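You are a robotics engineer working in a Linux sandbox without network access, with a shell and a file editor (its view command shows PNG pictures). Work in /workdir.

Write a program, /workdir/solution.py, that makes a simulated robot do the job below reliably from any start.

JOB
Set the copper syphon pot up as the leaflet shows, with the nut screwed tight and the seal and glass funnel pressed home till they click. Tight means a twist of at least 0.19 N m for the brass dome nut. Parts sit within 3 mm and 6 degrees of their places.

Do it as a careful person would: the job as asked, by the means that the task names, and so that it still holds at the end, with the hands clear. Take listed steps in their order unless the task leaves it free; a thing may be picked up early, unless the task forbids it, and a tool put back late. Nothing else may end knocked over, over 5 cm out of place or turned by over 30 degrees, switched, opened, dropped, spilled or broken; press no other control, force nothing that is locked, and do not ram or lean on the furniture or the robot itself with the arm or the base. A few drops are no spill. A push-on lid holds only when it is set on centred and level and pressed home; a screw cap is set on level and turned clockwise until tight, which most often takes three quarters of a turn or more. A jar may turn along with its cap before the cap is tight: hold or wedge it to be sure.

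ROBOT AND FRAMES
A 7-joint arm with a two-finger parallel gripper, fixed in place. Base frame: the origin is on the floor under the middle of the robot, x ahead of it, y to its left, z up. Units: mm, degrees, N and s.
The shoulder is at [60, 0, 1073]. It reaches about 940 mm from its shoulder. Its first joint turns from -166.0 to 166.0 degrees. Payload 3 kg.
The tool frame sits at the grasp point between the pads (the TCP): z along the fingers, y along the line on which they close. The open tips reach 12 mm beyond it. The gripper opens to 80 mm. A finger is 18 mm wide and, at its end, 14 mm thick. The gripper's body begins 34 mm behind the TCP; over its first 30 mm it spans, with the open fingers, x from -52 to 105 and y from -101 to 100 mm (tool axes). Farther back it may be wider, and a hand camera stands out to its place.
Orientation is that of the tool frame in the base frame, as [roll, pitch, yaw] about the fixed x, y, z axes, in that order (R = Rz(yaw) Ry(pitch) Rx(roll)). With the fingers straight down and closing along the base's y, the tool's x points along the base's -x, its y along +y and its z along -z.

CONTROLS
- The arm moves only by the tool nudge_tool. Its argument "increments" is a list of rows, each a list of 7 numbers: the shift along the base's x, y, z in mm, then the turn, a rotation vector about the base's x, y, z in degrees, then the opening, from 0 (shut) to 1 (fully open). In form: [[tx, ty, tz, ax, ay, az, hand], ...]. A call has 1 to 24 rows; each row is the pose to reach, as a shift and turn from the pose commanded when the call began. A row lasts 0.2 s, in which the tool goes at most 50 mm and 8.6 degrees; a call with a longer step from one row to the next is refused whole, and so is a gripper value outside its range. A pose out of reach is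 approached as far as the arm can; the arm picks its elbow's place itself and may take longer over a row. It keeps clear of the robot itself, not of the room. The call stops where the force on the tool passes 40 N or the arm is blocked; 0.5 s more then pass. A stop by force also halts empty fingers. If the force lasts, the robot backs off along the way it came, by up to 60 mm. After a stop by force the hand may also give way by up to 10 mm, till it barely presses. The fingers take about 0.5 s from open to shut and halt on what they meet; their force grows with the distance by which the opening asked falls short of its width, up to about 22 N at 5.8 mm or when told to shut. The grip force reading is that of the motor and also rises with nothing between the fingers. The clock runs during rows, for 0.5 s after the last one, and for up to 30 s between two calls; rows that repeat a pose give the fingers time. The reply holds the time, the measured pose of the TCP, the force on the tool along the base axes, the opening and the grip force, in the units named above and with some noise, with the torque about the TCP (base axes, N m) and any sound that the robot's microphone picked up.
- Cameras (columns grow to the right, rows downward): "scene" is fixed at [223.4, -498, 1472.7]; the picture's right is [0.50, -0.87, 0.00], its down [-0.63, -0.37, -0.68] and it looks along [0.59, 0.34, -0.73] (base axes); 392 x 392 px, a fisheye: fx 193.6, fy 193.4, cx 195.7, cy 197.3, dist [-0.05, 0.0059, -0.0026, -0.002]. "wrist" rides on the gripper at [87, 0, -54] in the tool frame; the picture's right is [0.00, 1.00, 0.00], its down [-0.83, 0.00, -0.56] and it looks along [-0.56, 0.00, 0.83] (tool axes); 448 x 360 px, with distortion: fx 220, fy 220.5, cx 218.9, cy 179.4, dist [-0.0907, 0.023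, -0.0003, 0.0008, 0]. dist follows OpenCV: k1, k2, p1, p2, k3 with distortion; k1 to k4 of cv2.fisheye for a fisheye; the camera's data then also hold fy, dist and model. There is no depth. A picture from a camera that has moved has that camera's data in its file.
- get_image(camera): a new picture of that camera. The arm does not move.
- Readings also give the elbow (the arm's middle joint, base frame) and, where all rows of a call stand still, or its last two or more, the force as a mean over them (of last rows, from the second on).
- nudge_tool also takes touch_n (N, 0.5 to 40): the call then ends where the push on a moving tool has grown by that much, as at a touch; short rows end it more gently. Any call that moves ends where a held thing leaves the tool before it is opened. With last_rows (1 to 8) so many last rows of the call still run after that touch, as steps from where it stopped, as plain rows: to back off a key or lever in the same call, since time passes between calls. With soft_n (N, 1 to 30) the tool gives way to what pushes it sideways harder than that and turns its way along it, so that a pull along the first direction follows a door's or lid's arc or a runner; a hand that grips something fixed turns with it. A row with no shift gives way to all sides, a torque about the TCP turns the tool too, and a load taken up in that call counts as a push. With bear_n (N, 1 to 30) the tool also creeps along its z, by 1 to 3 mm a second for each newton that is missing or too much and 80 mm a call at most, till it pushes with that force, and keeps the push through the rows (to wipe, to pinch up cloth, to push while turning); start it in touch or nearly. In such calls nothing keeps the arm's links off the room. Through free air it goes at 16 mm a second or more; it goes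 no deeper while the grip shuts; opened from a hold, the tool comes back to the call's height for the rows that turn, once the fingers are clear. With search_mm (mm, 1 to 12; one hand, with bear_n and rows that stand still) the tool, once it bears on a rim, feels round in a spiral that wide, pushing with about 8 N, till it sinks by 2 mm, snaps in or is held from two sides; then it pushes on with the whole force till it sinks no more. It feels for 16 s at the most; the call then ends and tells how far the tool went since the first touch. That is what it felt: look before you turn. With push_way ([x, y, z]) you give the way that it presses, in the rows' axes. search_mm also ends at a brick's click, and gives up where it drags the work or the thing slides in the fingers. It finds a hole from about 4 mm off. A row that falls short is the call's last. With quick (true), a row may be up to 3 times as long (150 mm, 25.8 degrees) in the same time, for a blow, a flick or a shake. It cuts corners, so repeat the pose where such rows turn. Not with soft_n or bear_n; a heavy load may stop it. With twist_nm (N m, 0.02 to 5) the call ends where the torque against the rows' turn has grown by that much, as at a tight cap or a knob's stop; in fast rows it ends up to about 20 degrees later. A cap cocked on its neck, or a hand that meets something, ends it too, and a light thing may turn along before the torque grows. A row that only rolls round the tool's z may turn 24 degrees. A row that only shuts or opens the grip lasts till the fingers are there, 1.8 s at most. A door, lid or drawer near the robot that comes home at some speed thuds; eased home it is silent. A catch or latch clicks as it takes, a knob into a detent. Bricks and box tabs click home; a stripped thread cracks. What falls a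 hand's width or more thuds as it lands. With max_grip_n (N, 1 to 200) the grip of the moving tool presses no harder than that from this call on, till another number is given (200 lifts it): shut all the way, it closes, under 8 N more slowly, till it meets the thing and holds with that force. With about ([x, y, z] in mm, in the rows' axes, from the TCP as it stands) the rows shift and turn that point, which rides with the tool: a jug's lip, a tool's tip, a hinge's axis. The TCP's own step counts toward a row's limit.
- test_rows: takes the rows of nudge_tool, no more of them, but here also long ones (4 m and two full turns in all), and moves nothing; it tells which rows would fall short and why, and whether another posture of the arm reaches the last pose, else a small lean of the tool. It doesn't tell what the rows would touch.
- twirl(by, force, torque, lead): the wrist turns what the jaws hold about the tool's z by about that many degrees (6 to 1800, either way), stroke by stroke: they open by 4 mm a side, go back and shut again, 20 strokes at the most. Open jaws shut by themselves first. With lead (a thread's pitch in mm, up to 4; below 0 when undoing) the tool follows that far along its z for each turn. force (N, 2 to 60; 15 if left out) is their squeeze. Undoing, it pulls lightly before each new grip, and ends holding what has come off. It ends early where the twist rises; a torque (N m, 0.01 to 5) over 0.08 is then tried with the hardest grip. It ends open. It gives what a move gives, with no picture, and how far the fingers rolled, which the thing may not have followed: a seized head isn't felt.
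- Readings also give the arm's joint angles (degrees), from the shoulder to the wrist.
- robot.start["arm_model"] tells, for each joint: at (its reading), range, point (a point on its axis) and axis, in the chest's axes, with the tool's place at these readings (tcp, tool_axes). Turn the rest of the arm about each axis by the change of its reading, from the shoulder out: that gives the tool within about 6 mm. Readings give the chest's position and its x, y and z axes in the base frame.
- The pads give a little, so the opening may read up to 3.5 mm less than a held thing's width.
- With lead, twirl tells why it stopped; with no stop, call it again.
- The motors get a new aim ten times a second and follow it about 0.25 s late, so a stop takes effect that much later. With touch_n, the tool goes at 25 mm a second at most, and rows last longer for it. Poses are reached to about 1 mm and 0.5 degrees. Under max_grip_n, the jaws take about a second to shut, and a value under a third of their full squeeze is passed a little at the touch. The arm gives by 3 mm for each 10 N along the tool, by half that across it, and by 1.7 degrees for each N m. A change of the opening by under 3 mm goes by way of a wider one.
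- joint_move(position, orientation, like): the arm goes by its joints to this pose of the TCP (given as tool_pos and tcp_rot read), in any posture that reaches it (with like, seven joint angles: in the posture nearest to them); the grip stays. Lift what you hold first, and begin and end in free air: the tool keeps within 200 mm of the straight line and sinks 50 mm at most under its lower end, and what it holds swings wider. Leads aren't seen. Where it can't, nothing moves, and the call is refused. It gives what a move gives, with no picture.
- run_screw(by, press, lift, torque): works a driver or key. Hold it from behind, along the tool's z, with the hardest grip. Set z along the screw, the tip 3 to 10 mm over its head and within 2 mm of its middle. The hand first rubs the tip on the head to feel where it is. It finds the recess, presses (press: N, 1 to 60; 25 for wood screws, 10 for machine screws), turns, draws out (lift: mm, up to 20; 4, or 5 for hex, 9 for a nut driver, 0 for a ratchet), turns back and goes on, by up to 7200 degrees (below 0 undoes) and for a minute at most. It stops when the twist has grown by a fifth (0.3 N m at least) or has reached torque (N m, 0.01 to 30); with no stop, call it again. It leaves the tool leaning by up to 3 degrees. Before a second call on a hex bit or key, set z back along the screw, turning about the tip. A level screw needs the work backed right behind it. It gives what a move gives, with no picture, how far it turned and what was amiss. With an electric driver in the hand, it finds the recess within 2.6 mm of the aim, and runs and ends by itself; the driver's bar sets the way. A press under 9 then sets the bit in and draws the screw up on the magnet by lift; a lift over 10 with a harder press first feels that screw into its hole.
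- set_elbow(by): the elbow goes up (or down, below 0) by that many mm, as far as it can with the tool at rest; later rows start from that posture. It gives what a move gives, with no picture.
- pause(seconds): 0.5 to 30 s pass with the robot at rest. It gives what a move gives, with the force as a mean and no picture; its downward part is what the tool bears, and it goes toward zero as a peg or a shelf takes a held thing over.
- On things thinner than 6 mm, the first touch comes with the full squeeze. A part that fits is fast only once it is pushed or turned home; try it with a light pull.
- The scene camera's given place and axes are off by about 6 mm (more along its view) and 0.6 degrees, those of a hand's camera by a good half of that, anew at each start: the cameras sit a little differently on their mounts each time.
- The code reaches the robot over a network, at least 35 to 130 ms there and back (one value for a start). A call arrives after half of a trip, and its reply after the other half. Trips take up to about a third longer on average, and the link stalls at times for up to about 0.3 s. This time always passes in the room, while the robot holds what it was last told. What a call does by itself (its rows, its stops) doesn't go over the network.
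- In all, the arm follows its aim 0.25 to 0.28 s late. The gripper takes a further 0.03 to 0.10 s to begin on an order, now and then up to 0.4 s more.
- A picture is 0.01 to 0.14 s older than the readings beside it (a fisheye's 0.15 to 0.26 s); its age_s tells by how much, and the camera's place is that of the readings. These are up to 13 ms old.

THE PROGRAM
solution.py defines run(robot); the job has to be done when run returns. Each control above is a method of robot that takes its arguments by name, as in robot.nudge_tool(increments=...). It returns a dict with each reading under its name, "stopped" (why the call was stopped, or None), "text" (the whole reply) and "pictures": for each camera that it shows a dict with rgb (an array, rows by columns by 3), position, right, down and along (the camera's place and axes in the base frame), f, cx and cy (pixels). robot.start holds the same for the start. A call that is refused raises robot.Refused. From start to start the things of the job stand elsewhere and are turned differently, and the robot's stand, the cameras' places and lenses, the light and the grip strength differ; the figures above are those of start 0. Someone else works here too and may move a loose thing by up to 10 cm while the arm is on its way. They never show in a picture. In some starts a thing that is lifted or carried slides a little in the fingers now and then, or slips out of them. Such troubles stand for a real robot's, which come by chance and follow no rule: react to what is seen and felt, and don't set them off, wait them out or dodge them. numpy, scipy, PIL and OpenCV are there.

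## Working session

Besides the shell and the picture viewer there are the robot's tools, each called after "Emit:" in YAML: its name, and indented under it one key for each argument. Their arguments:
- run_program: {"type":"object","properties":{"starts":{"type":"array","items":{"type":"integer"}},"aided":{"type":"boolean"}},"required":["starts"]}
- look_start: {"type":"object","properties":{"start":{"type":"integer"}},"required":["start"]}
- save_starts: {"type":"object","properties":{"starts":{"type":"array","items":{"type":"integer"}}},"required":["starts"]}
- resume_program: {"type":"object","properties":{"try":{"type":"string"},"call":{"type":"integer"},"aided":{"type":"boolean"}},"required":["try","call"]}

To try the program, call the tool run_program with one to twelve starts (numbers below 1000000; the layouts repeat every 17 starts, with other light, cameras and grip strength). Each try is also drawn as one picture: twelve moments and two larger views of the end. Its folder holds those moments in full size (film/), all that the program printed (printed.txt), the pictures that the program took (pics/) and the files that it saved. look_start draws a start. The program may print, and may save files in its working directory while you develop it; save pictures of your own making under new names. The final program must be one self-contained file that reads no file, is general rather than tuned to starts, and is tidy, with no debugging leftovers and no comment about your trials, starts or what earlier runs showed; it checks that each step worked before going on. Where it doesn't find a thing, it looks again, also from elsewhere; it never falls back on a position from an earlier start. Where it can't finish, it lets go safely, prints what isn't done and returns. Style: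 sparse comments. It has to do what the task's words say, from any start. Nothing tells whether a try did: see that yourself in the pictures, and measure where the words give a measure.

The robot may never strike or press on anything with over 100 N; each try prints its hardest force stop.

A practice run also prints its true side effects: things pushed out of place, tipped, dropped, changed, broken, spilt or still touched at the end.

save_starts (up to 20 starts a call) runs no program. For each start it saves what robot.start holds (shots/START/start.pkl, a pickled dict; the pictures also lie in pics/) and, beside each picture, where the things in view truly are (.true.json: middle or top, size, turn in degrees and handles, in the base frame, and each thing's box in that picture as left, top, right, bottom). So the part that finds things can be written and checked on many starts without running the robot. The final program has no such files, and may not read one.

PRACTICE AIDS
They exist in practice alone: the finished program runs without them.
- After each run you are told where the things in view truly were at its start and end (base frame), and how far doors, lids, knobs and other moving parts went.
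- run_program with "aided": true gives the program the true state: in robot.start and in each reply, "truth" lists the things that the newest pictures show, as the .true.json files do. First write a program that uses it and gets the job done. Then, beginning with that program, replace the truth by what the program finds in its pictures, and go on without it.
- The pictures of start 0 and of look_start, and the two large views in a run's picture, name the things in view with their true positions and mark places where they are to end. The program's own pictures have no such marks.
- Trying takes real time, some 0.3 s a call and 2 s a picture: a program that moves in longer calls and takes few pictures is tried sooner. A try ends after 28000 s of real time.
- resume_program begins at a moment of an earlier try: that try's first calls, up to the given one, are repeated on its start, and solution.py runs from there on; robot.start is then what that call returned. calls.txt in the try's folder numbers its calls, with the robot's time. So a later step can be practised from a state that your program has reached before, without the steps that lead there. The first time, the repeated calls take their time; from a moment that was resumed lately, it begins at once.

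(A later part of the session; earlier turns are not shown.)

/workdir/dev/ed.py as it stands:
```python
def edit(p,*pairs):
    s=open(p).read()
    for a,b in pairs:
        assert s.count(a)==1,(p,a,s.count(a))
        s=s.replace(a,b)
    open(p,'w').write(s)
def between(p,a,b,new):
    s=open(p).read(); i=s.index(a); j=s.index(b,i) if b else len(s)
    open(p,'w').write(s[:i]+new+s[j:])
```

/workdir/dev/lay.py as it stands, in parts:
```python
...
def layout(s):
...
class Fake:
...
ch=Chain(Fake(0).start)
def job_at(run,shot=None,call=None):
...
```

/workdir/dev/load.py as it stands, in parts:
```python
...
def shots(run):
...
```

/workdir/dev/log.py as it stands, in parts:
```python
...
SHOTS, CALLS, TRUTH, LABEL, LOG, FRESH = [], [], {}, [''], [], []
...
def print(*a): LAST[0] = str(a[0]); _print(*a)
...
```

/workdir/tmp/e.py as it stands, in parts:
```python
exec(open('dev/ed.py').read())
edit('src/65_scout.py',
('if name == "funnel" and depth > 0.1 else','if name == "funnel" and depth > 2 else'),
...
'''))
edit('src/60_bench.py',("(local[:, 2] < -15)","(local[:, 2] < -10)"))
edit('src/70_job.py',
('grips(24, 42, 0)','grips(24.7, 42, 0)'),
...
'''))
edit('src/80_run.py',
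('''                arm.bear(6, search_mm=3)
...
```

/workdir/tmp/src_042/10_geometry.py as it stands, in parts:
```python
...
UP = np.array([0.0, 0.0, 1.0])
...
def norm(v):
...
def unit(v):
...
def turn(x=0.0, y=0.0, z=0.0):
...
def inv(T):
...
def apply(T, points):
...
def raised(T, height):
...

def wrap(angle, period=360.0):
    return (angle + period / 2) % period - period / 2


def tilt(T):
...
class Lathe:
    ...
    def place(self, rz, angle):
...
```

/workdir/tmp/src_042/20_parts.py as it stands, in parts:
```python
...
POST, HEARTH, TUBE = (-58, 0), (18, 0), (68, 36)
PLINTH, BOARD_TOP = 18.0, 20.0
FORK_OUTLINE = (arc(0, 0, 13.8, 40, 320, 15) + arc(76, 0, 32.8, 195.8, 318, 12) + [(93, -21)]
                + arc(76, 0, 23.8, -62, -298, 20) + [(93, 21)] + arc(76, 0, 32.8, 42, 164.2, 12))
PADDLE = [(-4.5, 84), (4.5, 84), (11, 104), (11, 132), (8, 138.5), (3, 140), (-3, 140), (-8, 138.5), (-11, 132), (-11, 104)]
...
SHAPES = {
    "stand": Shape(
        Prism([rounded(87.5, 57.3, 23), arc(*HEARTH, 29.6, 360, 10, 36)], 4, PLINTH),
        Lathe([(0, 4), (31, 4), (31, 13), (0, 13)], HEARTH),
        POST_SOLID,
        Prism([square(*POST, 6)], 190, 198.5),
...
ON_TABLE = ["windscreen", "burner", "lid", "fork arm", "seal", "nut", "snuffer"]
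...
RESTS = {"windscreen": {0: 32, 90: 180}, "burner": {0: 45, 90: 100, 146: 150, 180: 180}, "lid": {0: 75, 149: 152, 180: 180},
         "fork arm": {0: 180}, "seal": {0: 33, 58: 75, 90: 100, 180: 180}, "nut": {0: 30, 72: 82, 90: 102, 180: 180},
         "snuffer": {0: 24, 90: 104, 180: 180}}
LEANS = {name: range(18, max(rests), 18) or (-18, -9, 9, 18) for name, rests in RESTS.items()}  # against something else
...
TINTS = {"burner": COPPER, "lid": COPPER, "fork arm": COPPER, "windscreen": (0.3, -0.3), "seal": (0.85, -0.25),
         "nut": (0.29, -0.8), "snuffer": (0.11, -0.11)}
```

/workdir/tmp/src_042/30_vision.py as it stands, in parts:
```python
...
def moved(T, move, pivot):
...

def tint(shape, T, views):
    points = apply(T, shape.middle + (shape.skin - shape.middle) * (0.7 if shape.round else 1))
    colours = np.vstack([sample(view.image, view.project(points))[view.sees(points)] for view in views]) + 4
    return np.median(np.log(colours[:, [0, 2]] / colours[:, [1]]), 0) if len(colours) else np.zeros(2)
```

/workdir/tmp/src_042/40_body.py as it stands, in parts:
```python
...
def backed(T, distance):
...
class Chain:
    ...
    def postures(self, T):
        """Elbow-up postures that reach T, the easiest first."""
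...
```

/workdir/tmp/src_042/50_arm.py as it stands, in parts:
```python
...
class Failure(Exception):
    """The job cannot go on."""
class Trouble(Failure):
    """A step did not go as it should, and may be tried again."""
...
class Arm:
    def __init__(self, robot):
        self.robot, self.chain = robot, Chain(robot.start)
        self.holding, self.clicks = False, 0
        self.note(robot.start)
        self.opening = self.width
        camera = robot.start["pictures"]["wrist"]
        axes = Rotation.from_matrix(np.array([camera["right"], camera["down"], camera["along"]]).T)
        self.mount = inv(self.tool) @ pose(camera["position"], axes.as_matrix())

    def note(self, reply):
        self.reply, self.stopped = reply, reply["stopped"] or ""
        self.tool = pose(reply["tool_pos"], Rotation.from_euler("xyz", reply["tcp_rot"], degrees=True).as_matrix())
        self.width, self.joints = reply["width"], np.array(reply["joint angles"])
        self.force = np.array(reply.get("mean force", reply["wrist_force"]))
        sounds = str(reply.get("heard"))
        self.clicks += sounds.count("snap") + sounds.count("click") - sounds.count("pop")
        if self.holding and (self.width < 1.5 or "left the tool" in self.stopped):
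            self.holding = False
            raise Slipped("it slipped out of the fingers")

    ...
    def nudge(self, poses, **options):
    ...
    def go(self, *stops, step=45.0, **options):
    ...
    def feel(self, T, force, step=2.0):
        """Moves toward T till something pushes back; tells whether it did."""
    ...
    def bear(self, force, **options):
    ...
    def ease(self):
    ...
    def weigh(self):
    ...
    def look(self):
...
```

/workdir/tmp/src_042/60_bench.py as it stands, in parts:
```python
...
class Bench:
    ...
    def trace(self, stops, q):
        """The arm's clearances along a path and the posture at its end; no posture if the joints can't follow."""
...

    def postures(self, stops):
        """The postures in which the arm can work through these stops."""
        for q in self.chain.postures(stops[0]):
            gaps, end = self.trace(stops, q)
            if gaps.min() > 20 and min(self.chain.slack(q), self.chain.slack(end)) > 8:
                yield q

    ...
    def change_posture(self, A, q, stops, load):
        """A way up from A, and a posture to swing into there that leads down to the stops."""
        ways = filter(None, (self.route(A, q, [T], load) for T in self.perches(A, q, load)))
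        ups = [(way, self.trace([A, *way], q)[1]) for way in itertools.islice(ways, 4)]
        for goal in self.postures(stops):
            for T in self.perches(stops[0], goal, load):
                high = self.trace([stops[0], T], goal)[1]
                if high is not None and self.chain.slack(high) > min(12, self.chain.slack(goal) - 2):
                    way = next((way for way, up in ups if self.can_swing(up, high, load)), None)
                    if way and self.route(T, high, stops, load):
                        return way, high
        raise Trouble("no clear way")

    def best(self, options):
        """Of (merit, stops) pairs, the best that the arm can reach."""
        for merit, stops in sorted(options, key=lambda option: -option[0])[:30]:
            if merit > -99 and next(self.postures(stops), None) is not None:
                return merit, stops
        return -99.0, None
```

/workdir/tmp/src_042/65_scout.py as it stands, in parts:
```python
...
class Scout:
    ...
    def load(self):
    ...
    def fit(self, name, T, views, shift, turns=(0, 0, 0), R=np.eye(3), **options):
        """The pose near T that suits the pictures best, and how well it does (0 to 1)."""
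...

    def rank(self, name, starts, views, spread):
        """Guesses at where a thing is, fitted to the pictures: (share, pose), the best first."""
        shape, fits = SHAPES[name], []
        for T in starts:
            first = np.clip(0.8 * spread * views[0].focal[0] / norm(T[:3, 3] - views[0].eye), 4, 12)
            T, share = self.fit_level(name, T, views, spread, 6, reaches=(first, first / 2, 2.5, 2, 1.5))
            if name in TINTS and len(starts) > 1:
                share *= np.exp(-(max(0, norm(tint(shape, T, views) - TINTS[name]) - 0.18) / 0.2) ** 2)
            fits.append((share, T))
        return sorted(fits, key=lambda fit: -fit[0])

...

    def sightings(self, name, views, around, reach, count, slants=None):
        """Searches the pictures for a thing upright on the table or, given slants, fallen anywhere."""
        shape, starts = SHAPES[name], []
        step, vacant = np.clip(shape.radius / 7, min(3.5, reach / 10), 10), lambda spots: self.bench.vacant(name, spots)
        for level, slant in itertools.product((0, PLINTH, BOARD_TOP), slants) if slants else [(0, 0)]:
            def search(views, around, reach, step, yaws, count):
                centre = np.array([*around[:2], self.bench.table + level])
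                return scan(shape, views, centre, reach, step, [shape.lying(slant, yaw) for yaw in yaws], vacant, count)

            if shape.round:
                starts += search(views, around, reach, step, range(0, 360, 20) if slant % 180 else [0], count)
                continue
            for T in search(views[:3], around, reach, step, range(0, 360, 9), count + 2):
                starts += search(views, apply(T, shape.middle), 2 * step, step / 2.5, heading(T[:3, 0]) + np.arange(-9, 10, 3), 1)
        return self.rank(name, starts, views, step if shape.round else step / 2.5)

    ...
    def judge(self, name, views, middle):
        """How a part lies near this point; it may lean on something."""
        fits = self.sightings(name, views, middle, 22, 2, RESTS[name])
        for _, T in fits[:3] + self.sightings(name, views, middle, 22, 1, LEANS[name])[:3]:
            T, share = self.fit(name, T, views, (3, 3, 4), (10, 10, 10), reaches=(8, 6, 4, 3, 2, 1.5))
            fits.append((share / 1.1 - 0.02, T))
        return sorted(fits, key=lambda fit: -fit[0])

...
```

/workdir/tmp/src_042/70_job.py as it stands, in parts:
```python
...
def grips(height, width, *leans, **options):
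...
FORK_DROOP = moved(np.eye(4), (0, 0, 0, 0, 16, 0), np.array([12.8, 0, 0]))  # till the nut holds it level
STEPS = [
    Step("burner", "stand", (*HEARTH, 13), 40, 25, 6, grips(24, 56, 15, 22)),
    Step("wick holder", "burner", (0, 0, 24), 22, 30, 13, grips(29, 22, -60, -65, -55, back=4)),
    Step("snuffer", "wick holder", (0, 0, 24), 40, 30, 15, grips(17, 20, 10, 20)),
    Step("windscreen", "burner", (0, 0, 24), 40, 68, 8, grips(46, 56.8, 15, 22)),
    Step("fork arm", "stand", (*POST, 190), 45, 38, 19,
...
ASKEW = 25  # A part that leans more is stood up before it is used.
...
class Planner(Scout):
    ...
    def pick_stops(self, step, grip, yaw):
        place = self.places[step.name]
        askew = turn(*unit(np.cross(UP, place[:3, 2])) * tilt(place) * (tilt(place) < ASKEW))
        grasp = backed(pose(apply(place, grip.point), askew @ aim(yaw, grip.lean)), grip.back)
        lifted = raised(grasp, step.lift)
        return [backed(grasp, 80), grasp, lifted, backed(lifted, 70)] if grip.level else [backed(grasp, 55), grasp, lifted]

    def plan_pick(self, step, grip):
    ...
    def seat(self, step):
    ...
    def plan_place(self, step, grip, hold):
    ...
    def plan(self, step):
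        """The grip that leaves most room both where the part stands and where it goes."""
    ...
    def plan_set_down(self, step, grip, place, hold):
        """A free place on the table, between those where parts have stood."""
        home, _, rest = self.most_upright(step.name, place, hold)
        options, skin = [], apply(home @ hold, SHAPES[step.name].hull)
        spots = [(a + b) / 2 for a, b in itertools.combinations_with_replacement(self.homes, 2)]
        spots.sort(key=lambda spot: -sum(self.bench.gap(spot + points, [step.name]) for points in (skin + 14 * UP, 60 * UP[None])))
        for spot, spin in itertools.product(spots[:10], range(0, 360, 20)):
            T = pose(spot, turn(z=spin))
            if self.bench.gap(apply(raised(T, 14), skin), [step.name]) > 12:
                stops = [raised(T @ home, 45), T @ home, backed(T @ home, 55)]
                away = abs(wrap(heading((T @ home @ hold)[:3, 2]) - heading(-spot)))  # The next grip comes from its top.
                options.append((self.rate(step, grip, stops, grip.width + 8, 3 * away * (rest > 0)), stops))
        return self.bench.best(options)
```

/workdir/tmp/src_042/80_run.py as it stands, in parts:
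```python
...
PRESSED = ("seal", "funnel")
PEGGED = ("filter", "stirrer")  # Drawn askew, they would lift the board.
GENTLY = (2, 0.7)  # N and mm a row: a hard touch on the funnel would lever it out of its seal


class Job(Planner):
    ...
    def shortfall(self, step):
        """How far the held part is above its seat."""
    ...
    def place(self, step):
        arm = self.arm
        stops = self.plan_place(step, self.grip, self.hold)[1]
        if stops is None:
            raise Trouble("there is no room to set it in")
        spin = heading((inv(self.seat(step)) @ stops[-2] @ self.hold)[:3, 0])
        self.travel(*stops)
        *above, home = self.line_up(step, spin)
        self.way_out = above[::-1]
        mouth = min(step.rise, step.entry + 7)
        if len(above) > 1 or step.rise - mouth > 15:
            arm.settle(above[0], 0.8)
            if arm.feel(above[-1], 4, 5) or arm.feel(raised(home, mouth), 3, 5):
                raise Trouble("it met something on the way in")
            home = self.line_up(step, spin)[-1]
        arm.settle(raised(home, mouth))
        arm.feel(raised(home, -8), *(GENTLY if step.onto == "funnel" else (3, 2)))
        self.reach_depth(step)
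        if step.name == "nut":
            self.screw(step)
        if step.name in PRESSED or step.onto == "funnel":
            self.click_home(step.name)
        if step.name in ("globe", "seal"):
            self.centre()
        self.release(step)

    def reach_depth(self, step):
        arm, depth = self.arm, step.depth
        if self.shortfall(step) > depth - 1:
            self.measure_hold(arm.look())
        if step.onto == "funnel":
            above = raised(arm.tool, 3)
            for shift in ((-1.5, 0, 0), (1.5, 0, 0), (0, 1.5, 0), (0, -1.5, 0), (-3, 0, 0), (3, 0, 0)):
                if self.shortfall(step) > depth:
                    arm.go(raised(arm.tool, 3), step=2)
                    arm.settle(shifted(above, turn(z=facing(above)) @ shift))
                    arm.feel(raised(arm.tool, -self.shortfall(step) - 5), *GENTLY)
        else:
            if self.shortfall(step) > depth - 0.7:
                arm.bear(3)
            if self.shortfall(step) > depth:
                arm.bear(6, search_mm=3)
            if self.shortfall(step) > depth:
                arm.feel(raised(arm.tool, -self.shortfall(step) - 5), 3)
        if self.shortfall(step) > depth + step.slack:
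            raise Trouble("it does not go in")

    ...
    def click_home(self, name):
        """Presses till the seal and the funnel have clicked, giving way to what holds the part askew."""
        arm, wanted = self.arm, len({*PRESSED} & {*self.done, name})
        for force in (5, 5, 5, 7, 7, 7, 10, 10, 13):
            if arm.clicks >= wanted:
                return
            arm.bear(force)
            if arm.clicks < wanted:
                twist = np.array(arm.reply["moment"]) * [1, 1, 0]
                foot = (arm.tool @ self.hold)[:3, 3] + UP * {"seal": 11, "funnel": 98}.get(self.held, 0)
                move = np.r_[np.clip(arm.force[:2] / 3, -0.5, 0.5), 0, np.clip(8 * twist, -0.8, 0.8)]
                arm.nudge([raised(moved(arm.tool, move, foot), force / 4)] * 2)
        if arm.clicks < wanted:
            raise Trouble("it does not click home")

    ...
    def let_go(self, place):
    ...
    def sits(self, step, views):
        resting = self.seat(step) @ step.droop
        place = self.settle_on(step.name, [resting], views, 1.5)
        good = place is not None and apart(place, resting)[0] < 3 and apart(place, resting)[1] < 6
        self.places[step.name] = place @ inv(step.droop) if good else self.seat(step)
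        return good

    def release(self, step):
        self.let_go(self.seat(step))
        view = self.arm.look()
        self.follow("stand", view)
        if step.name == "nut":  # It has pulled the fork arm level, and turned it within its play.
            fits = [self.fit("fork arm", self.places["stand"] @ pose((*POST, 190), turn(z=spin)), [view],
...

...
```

```bash
cd /workdir; sed -n 75,90p src/10_geometry.py; python3 - <<'E'
exec(open('dev/ed.py').read())
edit('src/10_geometry.py',('def wrap(angle','''def tipping(T):
    """The rotation vector that takes the upright to the pose's z axis."""
    return unit(np.cross(UP, T[:3, 2])) * tilt(T)


def wrap(angle'''))
edit('src/20_parts.py',('PLINTH, BOARD_TOP = 18.0, 20.0\n','PLINTH, BOARD_TOP = 18.0, 20.0\nLEVELS = np.array([0, PLINTH, BOARD_TOP])\n'))
edit('src/30_vision.py',('''def tint(shape, T, views):
    points''','''def fade(miss, play, scale):
    return np.exp(-(max(0, abs(miss) - play) / scale) ** 2)


def tint(shape, T, views):
    points'''))
edit('src/65_scout.py',
('def rank(self, name, starts, views, spread):','def rank(self, name, starts, views, spread, off_tint=0.18):'),
('share *= np.exp(-(max(0, norm(tint(shape, T, views) - TINTS[name]) - 0.18) / 0.2) ** 2)','share *= fade(norm(tint(shape, T, views) - TINTS[name]), off_tint, 0.2)'),
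('def sightings(self, name, views, around, reach, count, slants=None):','def sightings(self, name, views, around, reach, count, slants=None, **options):'),
('itertools.product((0, PLINTH, BOARD_TOP), slants)','itertools.product(LEVELS, slants)'),
('step if shape.round else step / 2.5)','step if shape.round else step / 2.5, **options)'),
('''        """How a part lies near this point; it may lean on something."""
        fits = self.sightings(name, views, middle, 22, 2, RESTS[name])
        for _, T in fits[:3] + self.sightings(name, views, middle, 22, 1, LEANS[name])[:3]:
            T, share = self.fit(name, T, views, (3, 3, 4), (10, 10, 10), reaches=(8, 6, 4, 3, 2, 1.5))
            fits.append((share / 1.1 - 0.02, T))
''','''        """How a part lies near this point; it may lean on something, but does not hover."""
        shape, off_tint = SHAPES[name], 0.55  # From near, polished metal mirrors the table.
        fits = self.sightings(name, views, middle, 22, 2, RESTS[name], off_tint=off_tint)
        for _, T in fits[:3] + self.sightings(name, views, middle, 22, 1, LEANS[name], off_tint=off_tint)[:3]:
            T, share = self.fit(name, T, views, (3, 3, 4), (10, 10, 10), reaches=(8, 6, 4, 3, 2, 1.5))
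            foot = apply(T, shape.hull)[:, 2].min()
            level = min(self.bench.table + LEVELS, key=lambda level: abs(level - foot))
            share *= fade(foot - level, 1, 2.5) * fade(norm(tint(shape, T, views) - TINTS[name]), off_tint, 0.2)
            if tilt(T) < 8:
                T = moved(T, np.r_[0, 0, 0, -tipping(T)], apply(T, shape.middle))
                T[2, 3] = level
            fits.append((share / 1.1 - 0.02, T))
'''))
edit('src/70_job.py',
('askew = turn(*unit(np.cross(UP, place[:3, 2])) * tilt(place) * (tilt(place) < ASKEW))','askew = turn(*tipping(place) * (tilt(place) < ASKEW))'),
('''        spots.sort(key=lambda spot: -sum(self.bench.gap(spot + points, [step.name]) for points in (skin + 14 * UP, 60 * UP[None])))
''','''        if tilt(place) < ASKEW:
            spots = [spot for spot in spots if norm(spot - place[:3, 3]) > 40]
        column = (skin + 14 * UP, 60 * UP[None], 170 * UP[None])
        spots.sort(key=lambda spot: -sum(self.bench.gap(spot + points, [step.name]) for points in column))
'''))
edit('src/80_run.py',
('''        arm.feel(raised(home, -8), *(GENTLY if step.onto == "funnel" else (3, 2)))
''','''        arm.feel(raised(home, SHORT if step.name in PRESSED else -8), *(GENTLY if step.onto == "funnel" else (3, 2)))
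'''),
('''would lever it out of its seal
''','''would lever it out of its seal
SHORT = 5  # mm; from there the funnel creeps home, as a knock would unseat the seal
'''),
('''            if self.shortfall(step) > depth - 0.7:
                arm.bear(3)
            if self.shortfall(step) > depth:
                arm.bear(6, search_mm=3)
            if self.shortfall(step) > depth:
                arm.feel(raised(arm.tool, -self.shortfall(step) - 5), 3)
''','''            stuck, end = self.shortfall(step), SHORT if step.name in PRESSED else -5
            if stuck > depth - 0.7:
                arm.bear(3)
            if depth < self.shortfall(step) < stuck - 5:
                arm.feel(raised(arm.tool, end - self.shortfall(step)), 3)
            if self.shortfall(step) > depth:
                arm.bear(6, search_mm=3)
            if self.shortfall(step) > depth:
                arm.feel(raised(arm.tool, end - self.shortfall(step)), 3)
'''),
('''        for force in (5, 5, 5, 7, 7, 7, 10, 10, 13):
            if arm.clicks >= wanted:
                return
            arm.bear(force)
            if arm.clicks < wanted:
                twist = np.array(arm.reply["moment"]) * [1, 1, 0]
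''','''        for force in (4, 4, 4, 5, 5, 5, 7, 7, 10, 13):
            if arm.clicks >= wanted:
                return
            if arm.feel(raised(arm.tool, -9), force, 0.4) and arm.clicks < wanted:
                arm.weigh()
                twist = np.array(arm.reply["moment"]) * [1, 1, 0]
'''),
('arm.nudge([raised(moved(arm.tool, move, foot), force / 4)] * 2)','arm.nudge([raised(moved(arm.tool, move, foot), 1)] * 2)'),
('''        self.places[step.name] = place @ inv(step.droop) if good else self.seat(step)
''','''        self.places[step.name] = place if good else resting
'''),
('''        self.let_go(self.seat(step))
        view''','''        self.let_go(self.seat(step) @ step.droop)
        view'''))
E
cat > dev/t_plan2.py <<'E'
import os; os.environ['OMP_NUM_THREADS']=os.environ['OPENBLAS_NUM_THREADS']='1'
exec(open('/workdir/dev/lay.py').read())
for s in map(int,sys.argv[1:]):
    j=Job(Fake(s)); j.places.update(layout(s)); W=j.places; j.homes=[W[n][:3,3] for n in ON_TABLE if n in W]
    if 'nut' not in W: print(s,'no nut'); continue
    for st in STEPS[:5]: W[st.name]=j.seat(st)@st.droop
    st=STEPS[5]; g=st.grips[0]; m,stops=j.plan_pick(st,g)
    gap=stops and max(j.bench.trace(stops,q)[0].min() for q in ch.postures(stops[0]))
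    m2,g2,s2=j.plan(st)
    print(s,W['nut'][:2,3],'pick',round(m,1),'arm gap',gap and round(gap,1),'plan',round(m2,1),g2 and g2.lean, 'place',stops and round(j.plan_place(st,g,inv(stops[1])@W['nut'])[0],1),flush=True)
E
python3 dev/t_plan2.py 0 1 2 3 4 5 6 7 8 & python3 dev/t_plan2.py 9 10 11 12 13 14 15 16; wait
```

```text
def tilt(T):
    return np.degrees(np.arccos(np.clip(T[2, 2], -1, 1)))


def arc(x, y, r, start, end, n):
    a = np.radians(np.linspace(start, end, n))
    return list(zip(x + r * np.cos(a), y + r * np.sin(a)))


def rounded(x, y, r):
    corners = ((x - r, y - r), (r - x, y - r), (r - x, r - y), (x - r, r - y))
    return [p for k, c in enumerate(corners) for p in arc(*c, r, 90 * k, 90 * k + 90, 6)]


9 [473. 423.] pick 12.7 arm gap 31.9 plan 12.7 0 place 17.9
0 [420. 578.] pick 17.1 arm gap 33.4 plan 17.1 0 place 17.9
10 [434. 415.] pick 18.0 arm gap 60.0 plan 18.0 0 place 18.0
1 [424. 418.] pick 18.0 arm gap 60.0 plan 17.9 0 place 17.9
11 [444. 395.] pick 18.0 arm gap 60.0 plan 18.0 0 place 18.0
2 [407. 473.] pick 18.0 arm gap 49.3 plan 18.0 0 place 18.0
3 [453. 429.] pick 18.0 arm gap 45.7 plan 18.0 0 place 18.0
12 [429. 463.] pick 18.0 arm gap 40.6 plan 17.9 0 place 17.9
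4 [454. 404.] pick 18.0 arm gap 50.8 plan 17.9 0 place 17.9
13 [436. 430.] pick 18.0 arm gap 59.3 plan 17.9 0 place 17.9
5 [403. 438.] pick 18.0 arm gap 60.0 plan 17.9 0 place 17.9
14 [430. 390.] pick 18.0 arm gap 60.0 plan 17.9 0 place 17.9
6 [423. 421.] pick 18.0 arm gap 60.0 plan 17.9 0 place 17.9
15 [423. 445.] pick 18.0 arm gap 54.2 plan 18.0 0 place 18.0
7 [389. 468.] pick 18.0 arm gap 60.0 plan 18.0 0 place 18.0
16 [394. 465.] pick 18.0 arm gap 60.0 plan 17.9 0 place 17.9
8 [410. 545.] pick 16.2 arm gap 32.6 plan 16.2 0 place 17.9
```

```bash
cd /workdir; cat > dev/t_x4.py <<'E'
exec(open('/workdir/dev/lay.py').read())
S=shots('043_start59'); C=pickle.load(open('runs/043_start59/calls.pkl','rb'))
k=max(i for i,x in enumerate(S) if x['name']=='nut pick' and 'nut' in x['places']); O=S[k]['places']['nut']
j=job_at('043_start59',len(S)-1,len(C)); home=O@inv(j.hold); lifted=raised(home,45)
print(O[:3,3],tilt(O),j.hold, j.arm.joints)
stops=[lifted,home,backed(home,55)]
print([(q.round(),j.bench.trace(stops,q)[0].min()) for q in ch.postures(stops[0])][:4])
j.places['fork arm']=j.places['fork arm']@FORK_DROOP
print([(q.round(),j.bench.trace(stops,q)[0].min()) for q in ch.postures(stops[0])][:4])
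E
python3 dev/t_x4.py
```

```text
[427.43 521.01 753.61] 3.205112248608689 [[ 0.87 -0.48 -0.13  1.33]
 [-0.48 -0.88  0.01 -0.23]
 [-0.12  0.06 -0.99 13.46]
 [ 0.    0.    0.    1.  ]] [38.2 25.5 14.5 98.1 -8.7 49.7  9.7]
[(array([  51.,   36.,    3.,  107.,    5.,   36., -101.]), np.float64(15.461025163580281)), (array([  57.,   36.,   -3.,  107.,   11.,   37., -105.]), np.float64(15.452862604504276)), (array([ 38.,  38.,  16., 107.,  -9.,  36., -92.]), np.float64(15.46862208598536)), (array([  67.,   37.,  -13.,  107.,   21.,   38., -111.]), np.float64(15.43652044232023))]
[(array([  51.,   36.,    3.,  107.,    5.,   36., -101.]), np.float64(14.38170298951686)), (array([  57.,   36.,   -3.,  107.,   11.,   37., -105.]), np.float64(14.377621507379374)), (array([ 38.,  38.,  16., 107.,  -9.,  36., -92.]), np.float64(14.38547859277579)), (array([  67.,   37.,  -13.,  107.,   21.,   38., -111.]), np.float64(14.369394074437686))]
```

```bash
cd /workdir; python3 - <<'E'
exec(open('dev/ed.py').read())
edit('src/60_bench.py',
('def postures(self, stops):','def postures(self, stops, margin):'),
('if gaps.min() > 20 and','if gaps.min() > margin and'),
('for goal in self.postures(stops):','for goal in self.postures(stops, 13):'),
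('next(self.postures(stops), None)','next(self.postures(stops, 20), None)'))
E
cat > dev/x_pop.py <<'E'

# ---- experiment: lever the funnel out of an unseated seal
STEPS[:] = [s for s in STEPS if s.name in ('fork arm', 'nut', 'globe', 'seal', 'funnel')]
_click = Job.click_home
def P(job, what):
    a = job.arm; print(what, a.reply.get('heard'), np.round(a.tool[2, 3], 1), np.round(a.force, 1).tolist(), a.reply['moment'], a.clicks)
def tz(job):
    job.arm.look(); return {n: (round(TRUTH[n]['centre'][2], 1), TRUTH[n]['tilt']) for n in ('globe', 'seal', 'funnel') if n in FRESH}
def click_home(self, name):
    if name != 'funnel': return _click(self, name)
    arm = self.arm; step = STEPS[-1]
    arm.bear(18); P(self, 'bear 18')
    if arm.clicks == 2: raise Failure('no pop')
    arm.ease(); base = arm.tool; foot = (base @ self.hold)[:3, 3] + UP * 85
    axis = self.places['stand'][:3, 1]
    for a in (2, 4, 6, 8, 10, 12):
        arm.nudge([moved(base, np.r_[0, 0, 0, -axis * (a - 1)], foot), *[moved(base, np.r_[0, 0, 0, -axis * a], foot)] * 3]); P(self, f'tilt {a}')
        if arm.clicks == 0 or norm(arm.force) > 8: break
    print(tz(self)); arm.go(base, step=3); P(self, 'back'); print(tz(self))
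    if arm.clicks == 0:
        arm.go(raised(base, 12), step=3); print(tz(self))
        for f in (4, 4, 5, 7, 10):
            arm.feel(raised(arm.tool, -9), f, 0.4); P(self, f'feel {f}')
            if arm.clicks == 2: break
    raise Failure('done')
Job.click_home = click_home
def withdraw(self):
    if self.held == 'funnel': self.let_go(self.seat(STEPS[-1]))
Job.withdraw = withdraw
E
dev/build.sh dev/log.py dev/x_pop.py
```

```text
1796 solution.py
```

Emit:
run_program:
  starts: [59,9,6,93]
  aided: true

```text
start 59: the program ran to its end; ended at 635 s after 234 calls; force stops 0; side effects: none; picture: runs/044_start59/film.png
truly, at the start (base frame, mm): copper spirit burner middle [636.0, 381.0, 769.0], turned -43.0 degrees; steel snuffer middle [430.0, 434.0, 761.0], turned -40.0 degrees; steel windscreen middle [690.0, 311.0, 777.0], turned -24.0 degrees; copper fork arm middle [351.0, 620.0, 754.0], turned -36.0 degrees; collared glass globe middle [479.0, 672.0, 818.0], turned -36.0 degrees; white cloth filter middle [347.0, 749.0, 803.0], turned -36.0 degrees; copper syphon lid middle [747.0, 387.0, 764.0], turned -45.0 degrees; brass dome nut middle [410.0, 545.0, 761.0], turned -50.0 degrees; red rubber seal middle [483.0, 375.0, 760.0], turned -40.0 degrees; small glass funnel middle [417.0, 757.0, 877.0], turned -36.0 degrees; walnut syphon stand middle [535.0, 493.0, 854.0], turned -45.0 degrees
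truly, at the end (base frame, mm): copper spirit burner middle [636.0, 381.0, 769.0], turned -43.0 degrees; white wick holder middle [406.0, 698.0, 775.0], turned -36.0 degrees; steel snuffer middle [430.0, 434.0, 761.0], turned -40.0 degrees; steel windscreen middle [690.0, 311.0, 777.0], turned -24.0 degrees; copper fork arm middle [523.0, 503.0, 944.0], turned -47.0 degrees; collared glass globe middle [547.0, 478.0, 905.0], turned -120.0 degrees; white cloth filter middle [347.0, 749.0, 803.0], turned -36.0 degrees; copper syphon lid middle [747.0, 387.0, 764.0], turned -45.0 degrees; round handled stirrer middle [470.0, 738.0, 823.0], turned -36.0 degrees; brass dome nut middle [494.0, 534.0, 960.0], turned -33.0 degrees; red rubber seal middle [547.0, 478.0, 961.0], turned -61.0 degrees; small glass funnel middle [547.0, 478.0, 978.0], turned -58.0 degrees; walnut syphon stand middle [535.0, 493.0, 854.0], turned -45.0 degrees; flask cup middle [679.0, 834.0, 982.0], turned -45.0 degrees; leaflet middle [871.0, 498.0, 883.0], turned -43.0 degrees
bear 18 snap, pop 1071.9 [-2.2, -2.9, 13.1] [-0.1, 0.18, 0.04] 1
tilt 2 None 1072.5 [0.5, -0.6, 2.9] [0.0, -0.03, -0.04] 1
tilt 4 None 1072.9 [1.0, 0.3, 4.2] [0.08, -0.04, 0.01] 1
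tilt 6 None 1073.2 [-0.7, -0.6, 7.6] [0.07, 0.11, -0.01] 1
tilt 8 None 1073.3 [-1.0, -1.0, 12.4] [0.01, 0.13, 0.0] 1
{'globe': (905.0, 0), 'seal': (963.0, 8), 'funnel': (979.0, 8)}
back None 1071.8 [-1.3, 1.4, 11.8] [0.04, 0.07, -0.03] 1
{'globe': (905.0, 0), 'seal': (960.0, 0), 'funnel': (977.0, 0)}
Stopped: done. Not done: funnel.

start 9: the program ran to its end; ended at 533 s after 198 calls; force stops 0; side effects: none; picture: runs/044_start9/film.png
truly, at the start (base frame, mm): copper spirit burner middle [637.0, 380.0, 769.0], turned -49.0 degrees; white wick holder middle [407.0, 717.0, 775.0], turned -21.0 degrees; steel snuffer middle [484.0, 325.0, 761.0], turned -65.0 degrees; steel windscreen middle [697.0, 260.0, 777.0], turned -61.0 degrees; copper fork arm middle [339.0, 605.0, 754.0], turned -58.0 degrees; collared glass globe middle [484.0, 711.0, 818.0], turned -21.0 degrees; white cloth filter middle [336.0, 751.0, 803.0], turned -21.0 degrees; copper syphon lid middle [753.0, 369.0, 764.0], turned -43.0 degrees; round handled stirrer middle [458.0, 772.0, 823.0], turned -21.0 degrees; brass dome nut middle [473.0, 423.0, 761.0], turned -62.0 degrees; red rubber seal middle [583.0, 295.0, 760.0], turned -42.0 degrees; small glass funnel middle [402.0, 777.0, 877.0], turned -21.0 degrees; walnut syphon stand middle [535.0, 493.0, 854.0], turned -45.0 degrees
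truly, at the end (base frame, mm): copper spirit burner middle [637.0, 380.0, 769.0], turned -49.0 degrees; white wick holder middle [407.0, 717.0, 775.0], turned -21.0 degrees; steel snuffer middle [484.0, 325.0, 761.0], turned -65.0 degrees; steel windscreen middle [697.0, 260.0, 777.0], turned -61.0 degrees; copper fork arm middle [523.0, 504.0, 944.0], turned -48.0 degrees; collared glass globe middle [545.0, 480.0, 905.0], turned -71.0 degrees; white cloth filter middle [336.0, 751.0, 803.0], turned -21.0 degrees; copper syphon lid middle [753.0, 369.0, 764.0], turned -43.0 degrees; round handled stirrer middle [458.0, 772.0, 823.0], turned -21.0 degrees; brass dome nut middle [494.0, 535.0, 960.0], turned -69.0 degrees; red rubber seal middle [545.0, 480.0, 960.0], turned -35.0 degrees; small glass funnel middle [545.0, 480.0, 977.0], turned -36.0 degrees; walnut syphon stand middle [534.0, 493.0, 854.0], turned -46.0 degrees; flask cup middle [679.0, 834.0, 982.0], turned -45.0 degrees
bear 18 snap, pop 1071.8 [-1.2, -0.6, 13.1] [-0.1, 0.0, 0.02] 1
tilt 2 None 1072.5 [-0.3, -0.0, 1.2] [0.01, 0.01, 0.0] 1
tilt 4 None 1072.9 [-0.4, -1.1, 3.7] [-0.07, 0.04, 0.04] 1
tilt 6 None 1073.1 [0.5, -1.0, 6.8] [-0.03, -0.05, 0.0] 1
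tilt 8 None 1073.5 [1.4, -1.0, 9.7] [-0.04, -0.07, -0.01] 1
{'globe': (905.0, 0), 'seal': (962.0, 8), 'funnel': (979.0, 8)}
back None 1071.7 [-1.8, -1.2, 11.8] [0.07, 0.06, 0.03] 1
{'globe': (905.0, 0), 'seal': (960.0, 0), 'funnel': (977.0, 0)}
Stopped: done. Not done: funnel.

start 6: the program ran to its end; ended at 612 s after 243 calls; force stops 0; side effects: none; picture: runs/044_start6/film.png
truly, at the start (base frame, mm): copper spirit burner middle [646.0, 405.0, 769.0], turned -23.0 degrees; white wick holder middle [343.0, 703.0, 775.0], turned -47.0 degrees; steel snuffer middle [477.0, 387.0, 761.0], turned -12.0 degrees; steel windscreen middle [734.0, 279.0, 777.0], turned -54.0 degrees; copper fork arm middle [340.0, 538.0, 754.0], turned -24.0 degrees; collared glass globe middle [409.0, 664.0, 818.0], turned -47.0 degrees; white cloth filter middle [294.0, 764.0, 803.0], turned -47.0 degrees; copper syphon lid middle [772.0, 365.0, 764.0], turned -42.0 degrees; round handled stirrer middle [413.0, 730.0, 823.0], turned -47.0 degrees; brass dome nut middle [423.0, 421.0, 761.0], turned -56.0 degrees; red rubber seal middle [578.0, 317.0, 760.0], turned -60.0 degrees; small glass funnel middle [365.0, 759.0, 877.0], turned -47.0 degrees
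truly, at the end (base frame, mm): copper spirit burner middle [646.0, 405.0, 769.0], turned -23.0 degrees; white wick holder middle [343.0, 703.0, 775.0], turned -47.0 degrees; steel snuffer middle [477.0, 387.0, 761.0], turned -12.0 degrees; steel windscreen middle [734.0, 279.0, 777.0], turned -54.0 degrees; copper fork arm middle [529.0, 506.0, 944.0], turned -53.0 degrees; collared glass globe middle [549.0, 479.0, 905.0], turned -77.0 degrees; white cloth filter middle [294.0, 764.0, 803.0], turned -47.0 degrees; copper syphon lid middle [772.0, 365.0, 764.0], turned -42.0 degrees; round handled stirrer middle [413.0, 730.0, 823.0], turned -47.0 degrees; brass dome nut middle [503.0, 540.0, 960.0], turned -27.0 degrees; red rubber seal middle [549.0, 479.0, 960.0], turned -54.0 degrees; small glass funnel middle [549.0, 479.0, 977.0], turned -65.0 degrees; walnut syphon stand middle [539.0, 495.0, 854.0], turned -52.0 degrees; leaflet middle [794.0, 566.0, 883.0], turned -46.0 degrees; flask cup middle [679.0, 834.0, 982.0], turned -45.0 degrees
nut: the stand is not where it was
bear 18 snap 1072.1 [-1.0, -1.4, 12.9] [-0.12, 0.13, 0.02] 2
Stopped: no pop. Not done: funnel.

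start 93: the program ran to its end; ended at 564 s after 236 calls; force stops 0; side effects: none; picture: runs/044_start93/film.png
truly, at the start (base frame, mm): copper spirit burner middle [636.0, 382.0, 769.0], turned -43.0 degrees; white wick holder middle [406.0, 698.0, 775.0], turned -36.0 degrees; steel snuffer middle [430.0, 434.0, 761.0], turned -40.0 degrees; steel windscreen middle [690.0, 311.0, 777.0], turned -24.0 degrees; copper fork arm middle [350.0, 621.0, 754.0], turned -36.0 degrees; collared glass globe middle [478.0, 672.0, 818.0], turned -36.0 degrees; white cloth filter middle [347.0, 749.0, 803.0], turned -36.0 degrees; copper syphon lid middle [747.0, 387.0, 764.0], turned -45.0 degrees; round handled stirrer middle [470.0, 738.0, 823.0], turned -36.0 degrees; brass dome nut middle [410.0, 545.0, 761.0], turned -50.0 degrees; red rubber seal middle [483.0, 375.0, 760.0], turned -40.0 degrees; small glass funnel middle [417.0, 757.0, 877.0], turned -36.0 degrees; walnut syphon stand middle [535.0, 493.0, 854.0], turned -45.0 degrees
truly, at the end (base frame, mm): copper spirit burner middle [636.0, 382.0, 769.0], turned -43.0 degrees; white wick holder middle [406.0, 698.0, 775.0], turned -36.0 degrees; steel snuffer middle [430.0, 434.0, 761.0], turned -40.0 degrees; steel windscreen middle [690.0, 311.0, 777.0], turned -24.0 degrees; copper fork arm middle [523.0, 505.0, 944.0], turned -50.0 degrees; collared glass globe middle [544.0, 480.0, 905.0], turned -122.0 degrees; white cloth filter middle [347.0, 749.0, 803.0], turned -36.0 degrees; copper syphon lid middle [747.0, 387.0, 764.0], turned -45.0 degrees; round handled stirrer middle [470.0, 738.0, 823.0], turned -36.0 degrees; brass dome nut middle [495.0, 537.0, 960.0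], turned -53.0 degrees; red rubber seal middle [544.0, 481.0, 960.0], turned -30.0 degrees; small glass funnel middle [544.0, 481.0, 977.0], turned -61.0 degrees; walnut syphon stand middle [533.0, 494.0, 854.0], turned -48.0 degrees; flask cup middle [678.0, 835.0, 982.0], turned -45.0 degrees; leaflet middle [870.0, 498.0, 883.0], turned -43.0 degrees
bear 18 snap, pop 1072.2 [-0.9, -2.5, 12.7] [-0.01, 0.19, 0.05] 1
tilt 2 None 1073.2 [0.4, -0.1, 2.5] [0.03, 0.04, 0.0] 1
tilt 4 None 1073.3 [1.0, -0.5, 4.3] [0.03, -0.04, 0.0] 1
tilt 6 None 1073.8 [0.8, -0.8, 7.4] [-0.03, -0.08, 0.0] 1
tilt 8 None 1073.9 [-0.6, -2.8, 12.2] [-0.19, 0.09, -0.02] 1
{'globe': (905.0, 0), 'seal': (963.0, 8), 'funnel': (980.0, 9)}
back None 1072.4 [0.8, -0.8, 11.2] [0.13, -0.02, -0.04] 1
{'globe': (905.0, 0), 'seal': (960.0, 0), 'funnel': (977.0, 0)}
Stopped: done. Not done: funnel.
```

```bash
cd /workdir; cut -c1-200 runs/044_start6/log.txt | grep -v ' shot\|joint_move\|see \(board\|lid\|seal\|snuffer\|burner\|windscreen\)' | sed -n '/nut place/,/globe pick/p' | head -70; for r in 59 9 93 6; do grep -A9 '== seal place' runs/044_start$r/log.txt | grep 'nudge\|depth' | cut -c1-200; done
```

```text
[63] == nut place  t 139.20
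[66] hold err [-0.3, 0.1, -0.4] tilt 0.2/0 [-0.3, -0.0, 14.8] q 0.58 0.59 0.11 0.15 0.61 0.13 0.16
[66] follow stand err [0.2, 0.2, 2.6] tilt 0.0/0 yaw -44.9/-45.0 q 0.64
[71]    nudge_tool {'touch_n': 3} [493.7, 534.0, 971.3] F [0.7, 0.8, 0.5] w 24.70 stopped in row 7: the force on the tool changed by as much as was aske  
[71] depth 7.50 off [-0.5, 0.2]
[71] depth after 7.50
[72]    nudge_tool {'bear_n': 5} [493.7, 534.0, 971.3] F [-0.49, -0.55, 4.05] w 24.70   
[73]    nudge_tool {'bear_n': 6} [494.0, 533.8, 970.8] F [-0.4, -1.6, 5.2] w 24.70   
[73] roll -120.00 moment -0.03 grip 34.50 q7 66.70 [494.0, 533.8, 970.8]
[75] nut yaw before -114.00
[76]    twirl {'by': 1000, 'force': 20, 'torque': 0.22, 'lead': 1.25} [494.3, 533.3, 967.8] F [-0.17, -0.05, -0.07] w 39.00   940.00
[79]    twirl {'by': 1000, 'force': 20, 'torque': 0.22, 'lead': 1.25} [494.0, 533.7, 965.0] F [0.02, -0.06, -0.11] w 38.90   900.00
[83]    twirl {'by': 1000, 'force': 20, 'torque': 0.22, 'lead': 1.25} [494.1, 533.8, 965.9] F [-0.31, 0.05, -0.14] w 39.00 the twist at the wrist rose to the torque asked for  235.00
[86] follow stand err [0.1, -0.2, 2.6] tilt 0.0/0 yaw -45.1/-45.0 q 0.68
[91] clasp [493.9, 534.3, 964.1] [-0.0, 0.3, -0.2] nutyaw -10.00 -45.00
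[92] roll -100.00 moment -0.02 grip 0.00 q7 65.00 [494.0, 534.7, 964.7]
[95] follow stand err [-0.3, 0.2, 2.6] tilt 0.0/0 yaw -46.0/-46.0 q 0.74
[96] clasp [494.2, 533.6, 963.8] [0.7, 0.3, 0.1] nutyaw -19.00 -46.00
[97] roll -100.00 moment 0.00 grip 0.00 q7 69.40 [494.7, 533.3, 963.9]
[100] follow stand err [-0.4, 0.2, 2.6] tilt 0.0/0 yaw -46.6/-46.0 q 0.74
[102] clasp [494.6, 534.7, 962.8] [-1.1, 0.4, 0.4] nutyaw -20.00 -46.00
[103] roll -100.00 moment 0.03 grip 0.00 q7 70.60 [495.0, 534.4, 964.1]
[106] follow stand err [-4.4, -1.8, 2.6] tilt 0.0/0 yaw -46.6/-51.0 q 0.32
[106] == nut REGROUP nut: the stand is not where it was t 358.30
[107] SEEK stand
[113] see stand err [0.2, -0.7, 2.6] tilt 0.0/0 yaw -51.1/-51.0 q 0.66
[113] SEEK nut
[119] see nut err [-0.3, -0.5, -0.0] tilt 0.0/0 q 0.63 0.24
[121] nut yaw before -25.00
[122]    twirl {'by': 1000, 'force': 20, 'torque': 0.22, 'lead': 1.25} [502.2, 539.4, 968.9] F [0.1, 0.07, -0.15] w 39.20 the twist at the wrist rose to the torque asked for  103.00
[125] follow stand err [0.1, 0.2, 2.6] tilt 0.0/0 yaw -50.7/-51.0 q 0.63
[127] clasp [502.6, 539.1, 964.0] [0.1, 0.1, 0.1] nutyaw -25.00 -51.00
[128] roll -100.00 moment 0.01 grip 0.10 q7 62.30 [503.0, 539.0, 964.4]
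[131] follow stand err [0.2, -0.1, 2.6] tilt 0.0/0 yaw -51.2/-51.0 q 0.65
[135] clasp [502.6, 539.0, 963.3] [-1.6, 1.8, -0.4] nutyaw -26.00 -51.00
[136] roll -100.00 moment 0.00 grip 0.00 q7 69.20 [502.3, 539.1, 963.1]
[139] follow stand err [0.1, 0.2, 2.6] tilt 0.0/0 yaw -51.6/-51.0 q 0.65
[140] clasp [502.9, 539.1, 964.7] [0.8, 0.2, -0.0] nutyaw -26.00 -51.00
[141] roll -100.00 moment 0.02 grip 0.00 q7 70.20 [502.8, 538.8, 964.4]
[144] follow stand err [0.3, 0.2, 2.6] tilt 0.0/0 yaw -52.0/-52.0 q 0.64
[145] clasp [503.5, 539.8, 964.1] [-0.1, -0.1, 0.1] nutyaw -27.00 -52.00
[146] roll -3.00 moment 0.14 grip 35.00 q7 -21.40 [503.5, 539.8, 964.1]
[147] roll -3.00 moment 0.14 grip 35.10 q7 -18.40 [503.5, 539.9, 964.1]
[148] roll -3.00 moment 0.18 grip 34.90 q7 -15.90 [503.5, 539.9, 964.1]
[149] roll -3.00 moment 0.30 grip 35.10 q7 -13.20 [503.5, 539.9, 964.0]
[149] release 0.20
[153] follow stand err [0.3, 0.4, 2.6] tilt 0.0/0 yaw -51.8/-52.0 q 0.68
[153] see nut err [0.8, 0.3, -0.0] tilt 0.0/0 q 0.71 0.71 0.27 0.60
[153] placed err [0.8, 0.3, -0.0] tilt 0.0/0 off seat [0.4, 0.3, 0.0] q  err [0.2, -0.3, 0.4] tilt 0.0/0 yaw -53.3/-53.0 nutyaw -27.00
[153] == globe pick  t 455.70
[182] depth 5.57 off [0.4, -0.5]
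[182] depth after 5.57
[183]    nudge_tool {'touch_n': 4} [545.3, 477.3, 974.7] F [0.3, 0.4, 0.5] w 40.30 stopped in row 16: the force on the tool changed by as much as was ask snap 
[148] depth 5.20 off [-0.3, 0.1]
[148] depth after 5.20
[149]    nudge_tool {'touch_n': 4} [545.4, 480.1, 974.7] F [0.1, -1.2, 0.8] w 40.10 stopped in row 20: the force on the tool changed by as much as was ask snap 
[187] depth 6.20 off [0.2, 0.6]
[187] depth after 6.20
[188]    nudge_tool {'touch_n': 4} [544.7, 479.5, 975.3] F [-1.0, 0.4, 0.5] w 39.90 stopped in row 17: the force on the tool changed by as much as was ask snap 
[208] depth 4.90 off [-0.5, 0.6]
[208] depth after 4.90
[209]    nudge_tool {'touch_n': 4} [548.3, 479.9, 974.1] F [-0.1, -0.3, 0.7] w 41.10 stopped in row 20: the force on the tool changed by as much as was ask snap 
```

```bash
cd /workdir; python3 - <<'E'
exec(open('dev/ed.py').read())
edit('src/50_arm.py',
('self.holding, self.clicks = False, 0','self.holding, self.clicks, self.popped = False, 0, False'),
('''- sounds.count("pop")
''','''- sounds.count("pop")
        self.popped |= "pop" in sounds
'''))
edit('src/80_run.py',
('self.click_home(step.name)','self.click_home(step)'),
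('def click_home(self, name):','def click_home(self, step):'),
('{*self.done, name})','{*self.done, step.name})'),
('''        if arm.clicks < wanted:
            raise Trouble("it does not click home")
''','''        if arm.clicks < wanted and arm.popped:
            self.let_go(self.seat(step))
            raise Failure("the seal has come loose")
        if arm.clicks < wanted:
            raise Trouble("it does not click home")
'''))
E
sed -n '/def click_home/,/def screw/p' src/80_run.py; dev/build.sh dev/log.py; python3 dev/t_judge.py 043_start59 042_start89 042_start101 039_start85
```

```text
    def click_home(self, step):
        """Presses till the seal and the funnel have clicked, giving way to what holds the part askew."""
        arm, wanted = self.arm, len({*PRESSED} & {*self.done, step.name})
        for force in (4, 4, 4, 5, 5, 5, 7, 7, 10, 13):
            if arm.clicks >= wanted:
                return
            if arm.feel(raised(arm.tool, -9), force, 0.4) and arm.clicks < wanted:
                arm.weigh()
                twist = np.array(arm.reply["moment"]) * [1, 1, 0]
                foot = (arm.tool @ self.hold)[:3, 3] + UP * {"seal": 11, "funnel": 98}.get(self.held, 0)
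                move = np.r_[np.clip(arm.force[:2] / 3, -0.5, 0.5), 0, np.clip(8 * twist, -0.8, 0.8)]
                arm.nudge([raised(moved(arm.tool, move, foot), 1)] * 2)
        if arm.clicks < wanted and arm.popped:
            self.let_go(self.seat(step))
            raise Failure("the seal has come loose")
        if arm.clicks < wanted:
            raise Trouble("it does not click home")

    def screw(self, step):
1771 solution.py
59 [12, 13] fork arm 0 was 0.64 0 | 0.64 t0 h0 1; 0.56 t0 h84 1; 0.56 t0 h134 0; 0.45 t0 h31 1; 0.36 t0 h0 11 4.5s
59 [25, 26] nut 180 was 0.51 2 | 0.50 t180 h0 1; 0.48 t179 h-116 1; 0.46 t0 h0 4; 0.46 t90 h178 2; 0.44 t0 h-171 4 10.3s
59 [39, 40] nut 180 was 0.47 3 | 0.49 t180 h0 0; 0.47 t179 h-108 0; 0.45 t0 h0 4; 0.43 t90 h176 3; 0.41 t56 h-136 3 7.8s
89 [24, 25] windscreen 159 was 0.61 21 | 0.61 t21 h-135 1; 0.51 t24 h-142 2; 0.34 t14 h-139 4; 0.33 t75 h92 7; 0.23 t0 h0 11 3.0s
01 [63, 64] lid 0 was 0.73 0 | 0.73 t0 h0 1; 0.65 t0 h70 1; 0.65 t0 h-86 1; 0.25 t149 h-0 8; 0.24 t180 h0 10 3.6s
01 [71, 72] lid 0 was 0.71 0 | 0.71 t0 h0 0; 0.64 t0 h160 0; 0.64 t0 h-139 0; 0.24 t180 h0 10; 0.21 t149 h-9 9 3.6s
85 [20, 21] snuffer 89 was 0.53 90 | 0.53 t90 h35 1; 0.50 t88 h34 0; 0.50 t88 h34 0; 0.44 t0 h52 3; 0.43 t0 h-170 3 6.7sTraceback (most recent call last):
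  File "/workdir/dev/t_judge.py", line 11, in <module>
    ks=[k for k in seq[-3:] if norm(S[k]['places'][n]-x['places'][n]).max()<1e-6]
                                    ~~~~~~~~~~~~~~^^^
KeyError: 'snuffer'
```

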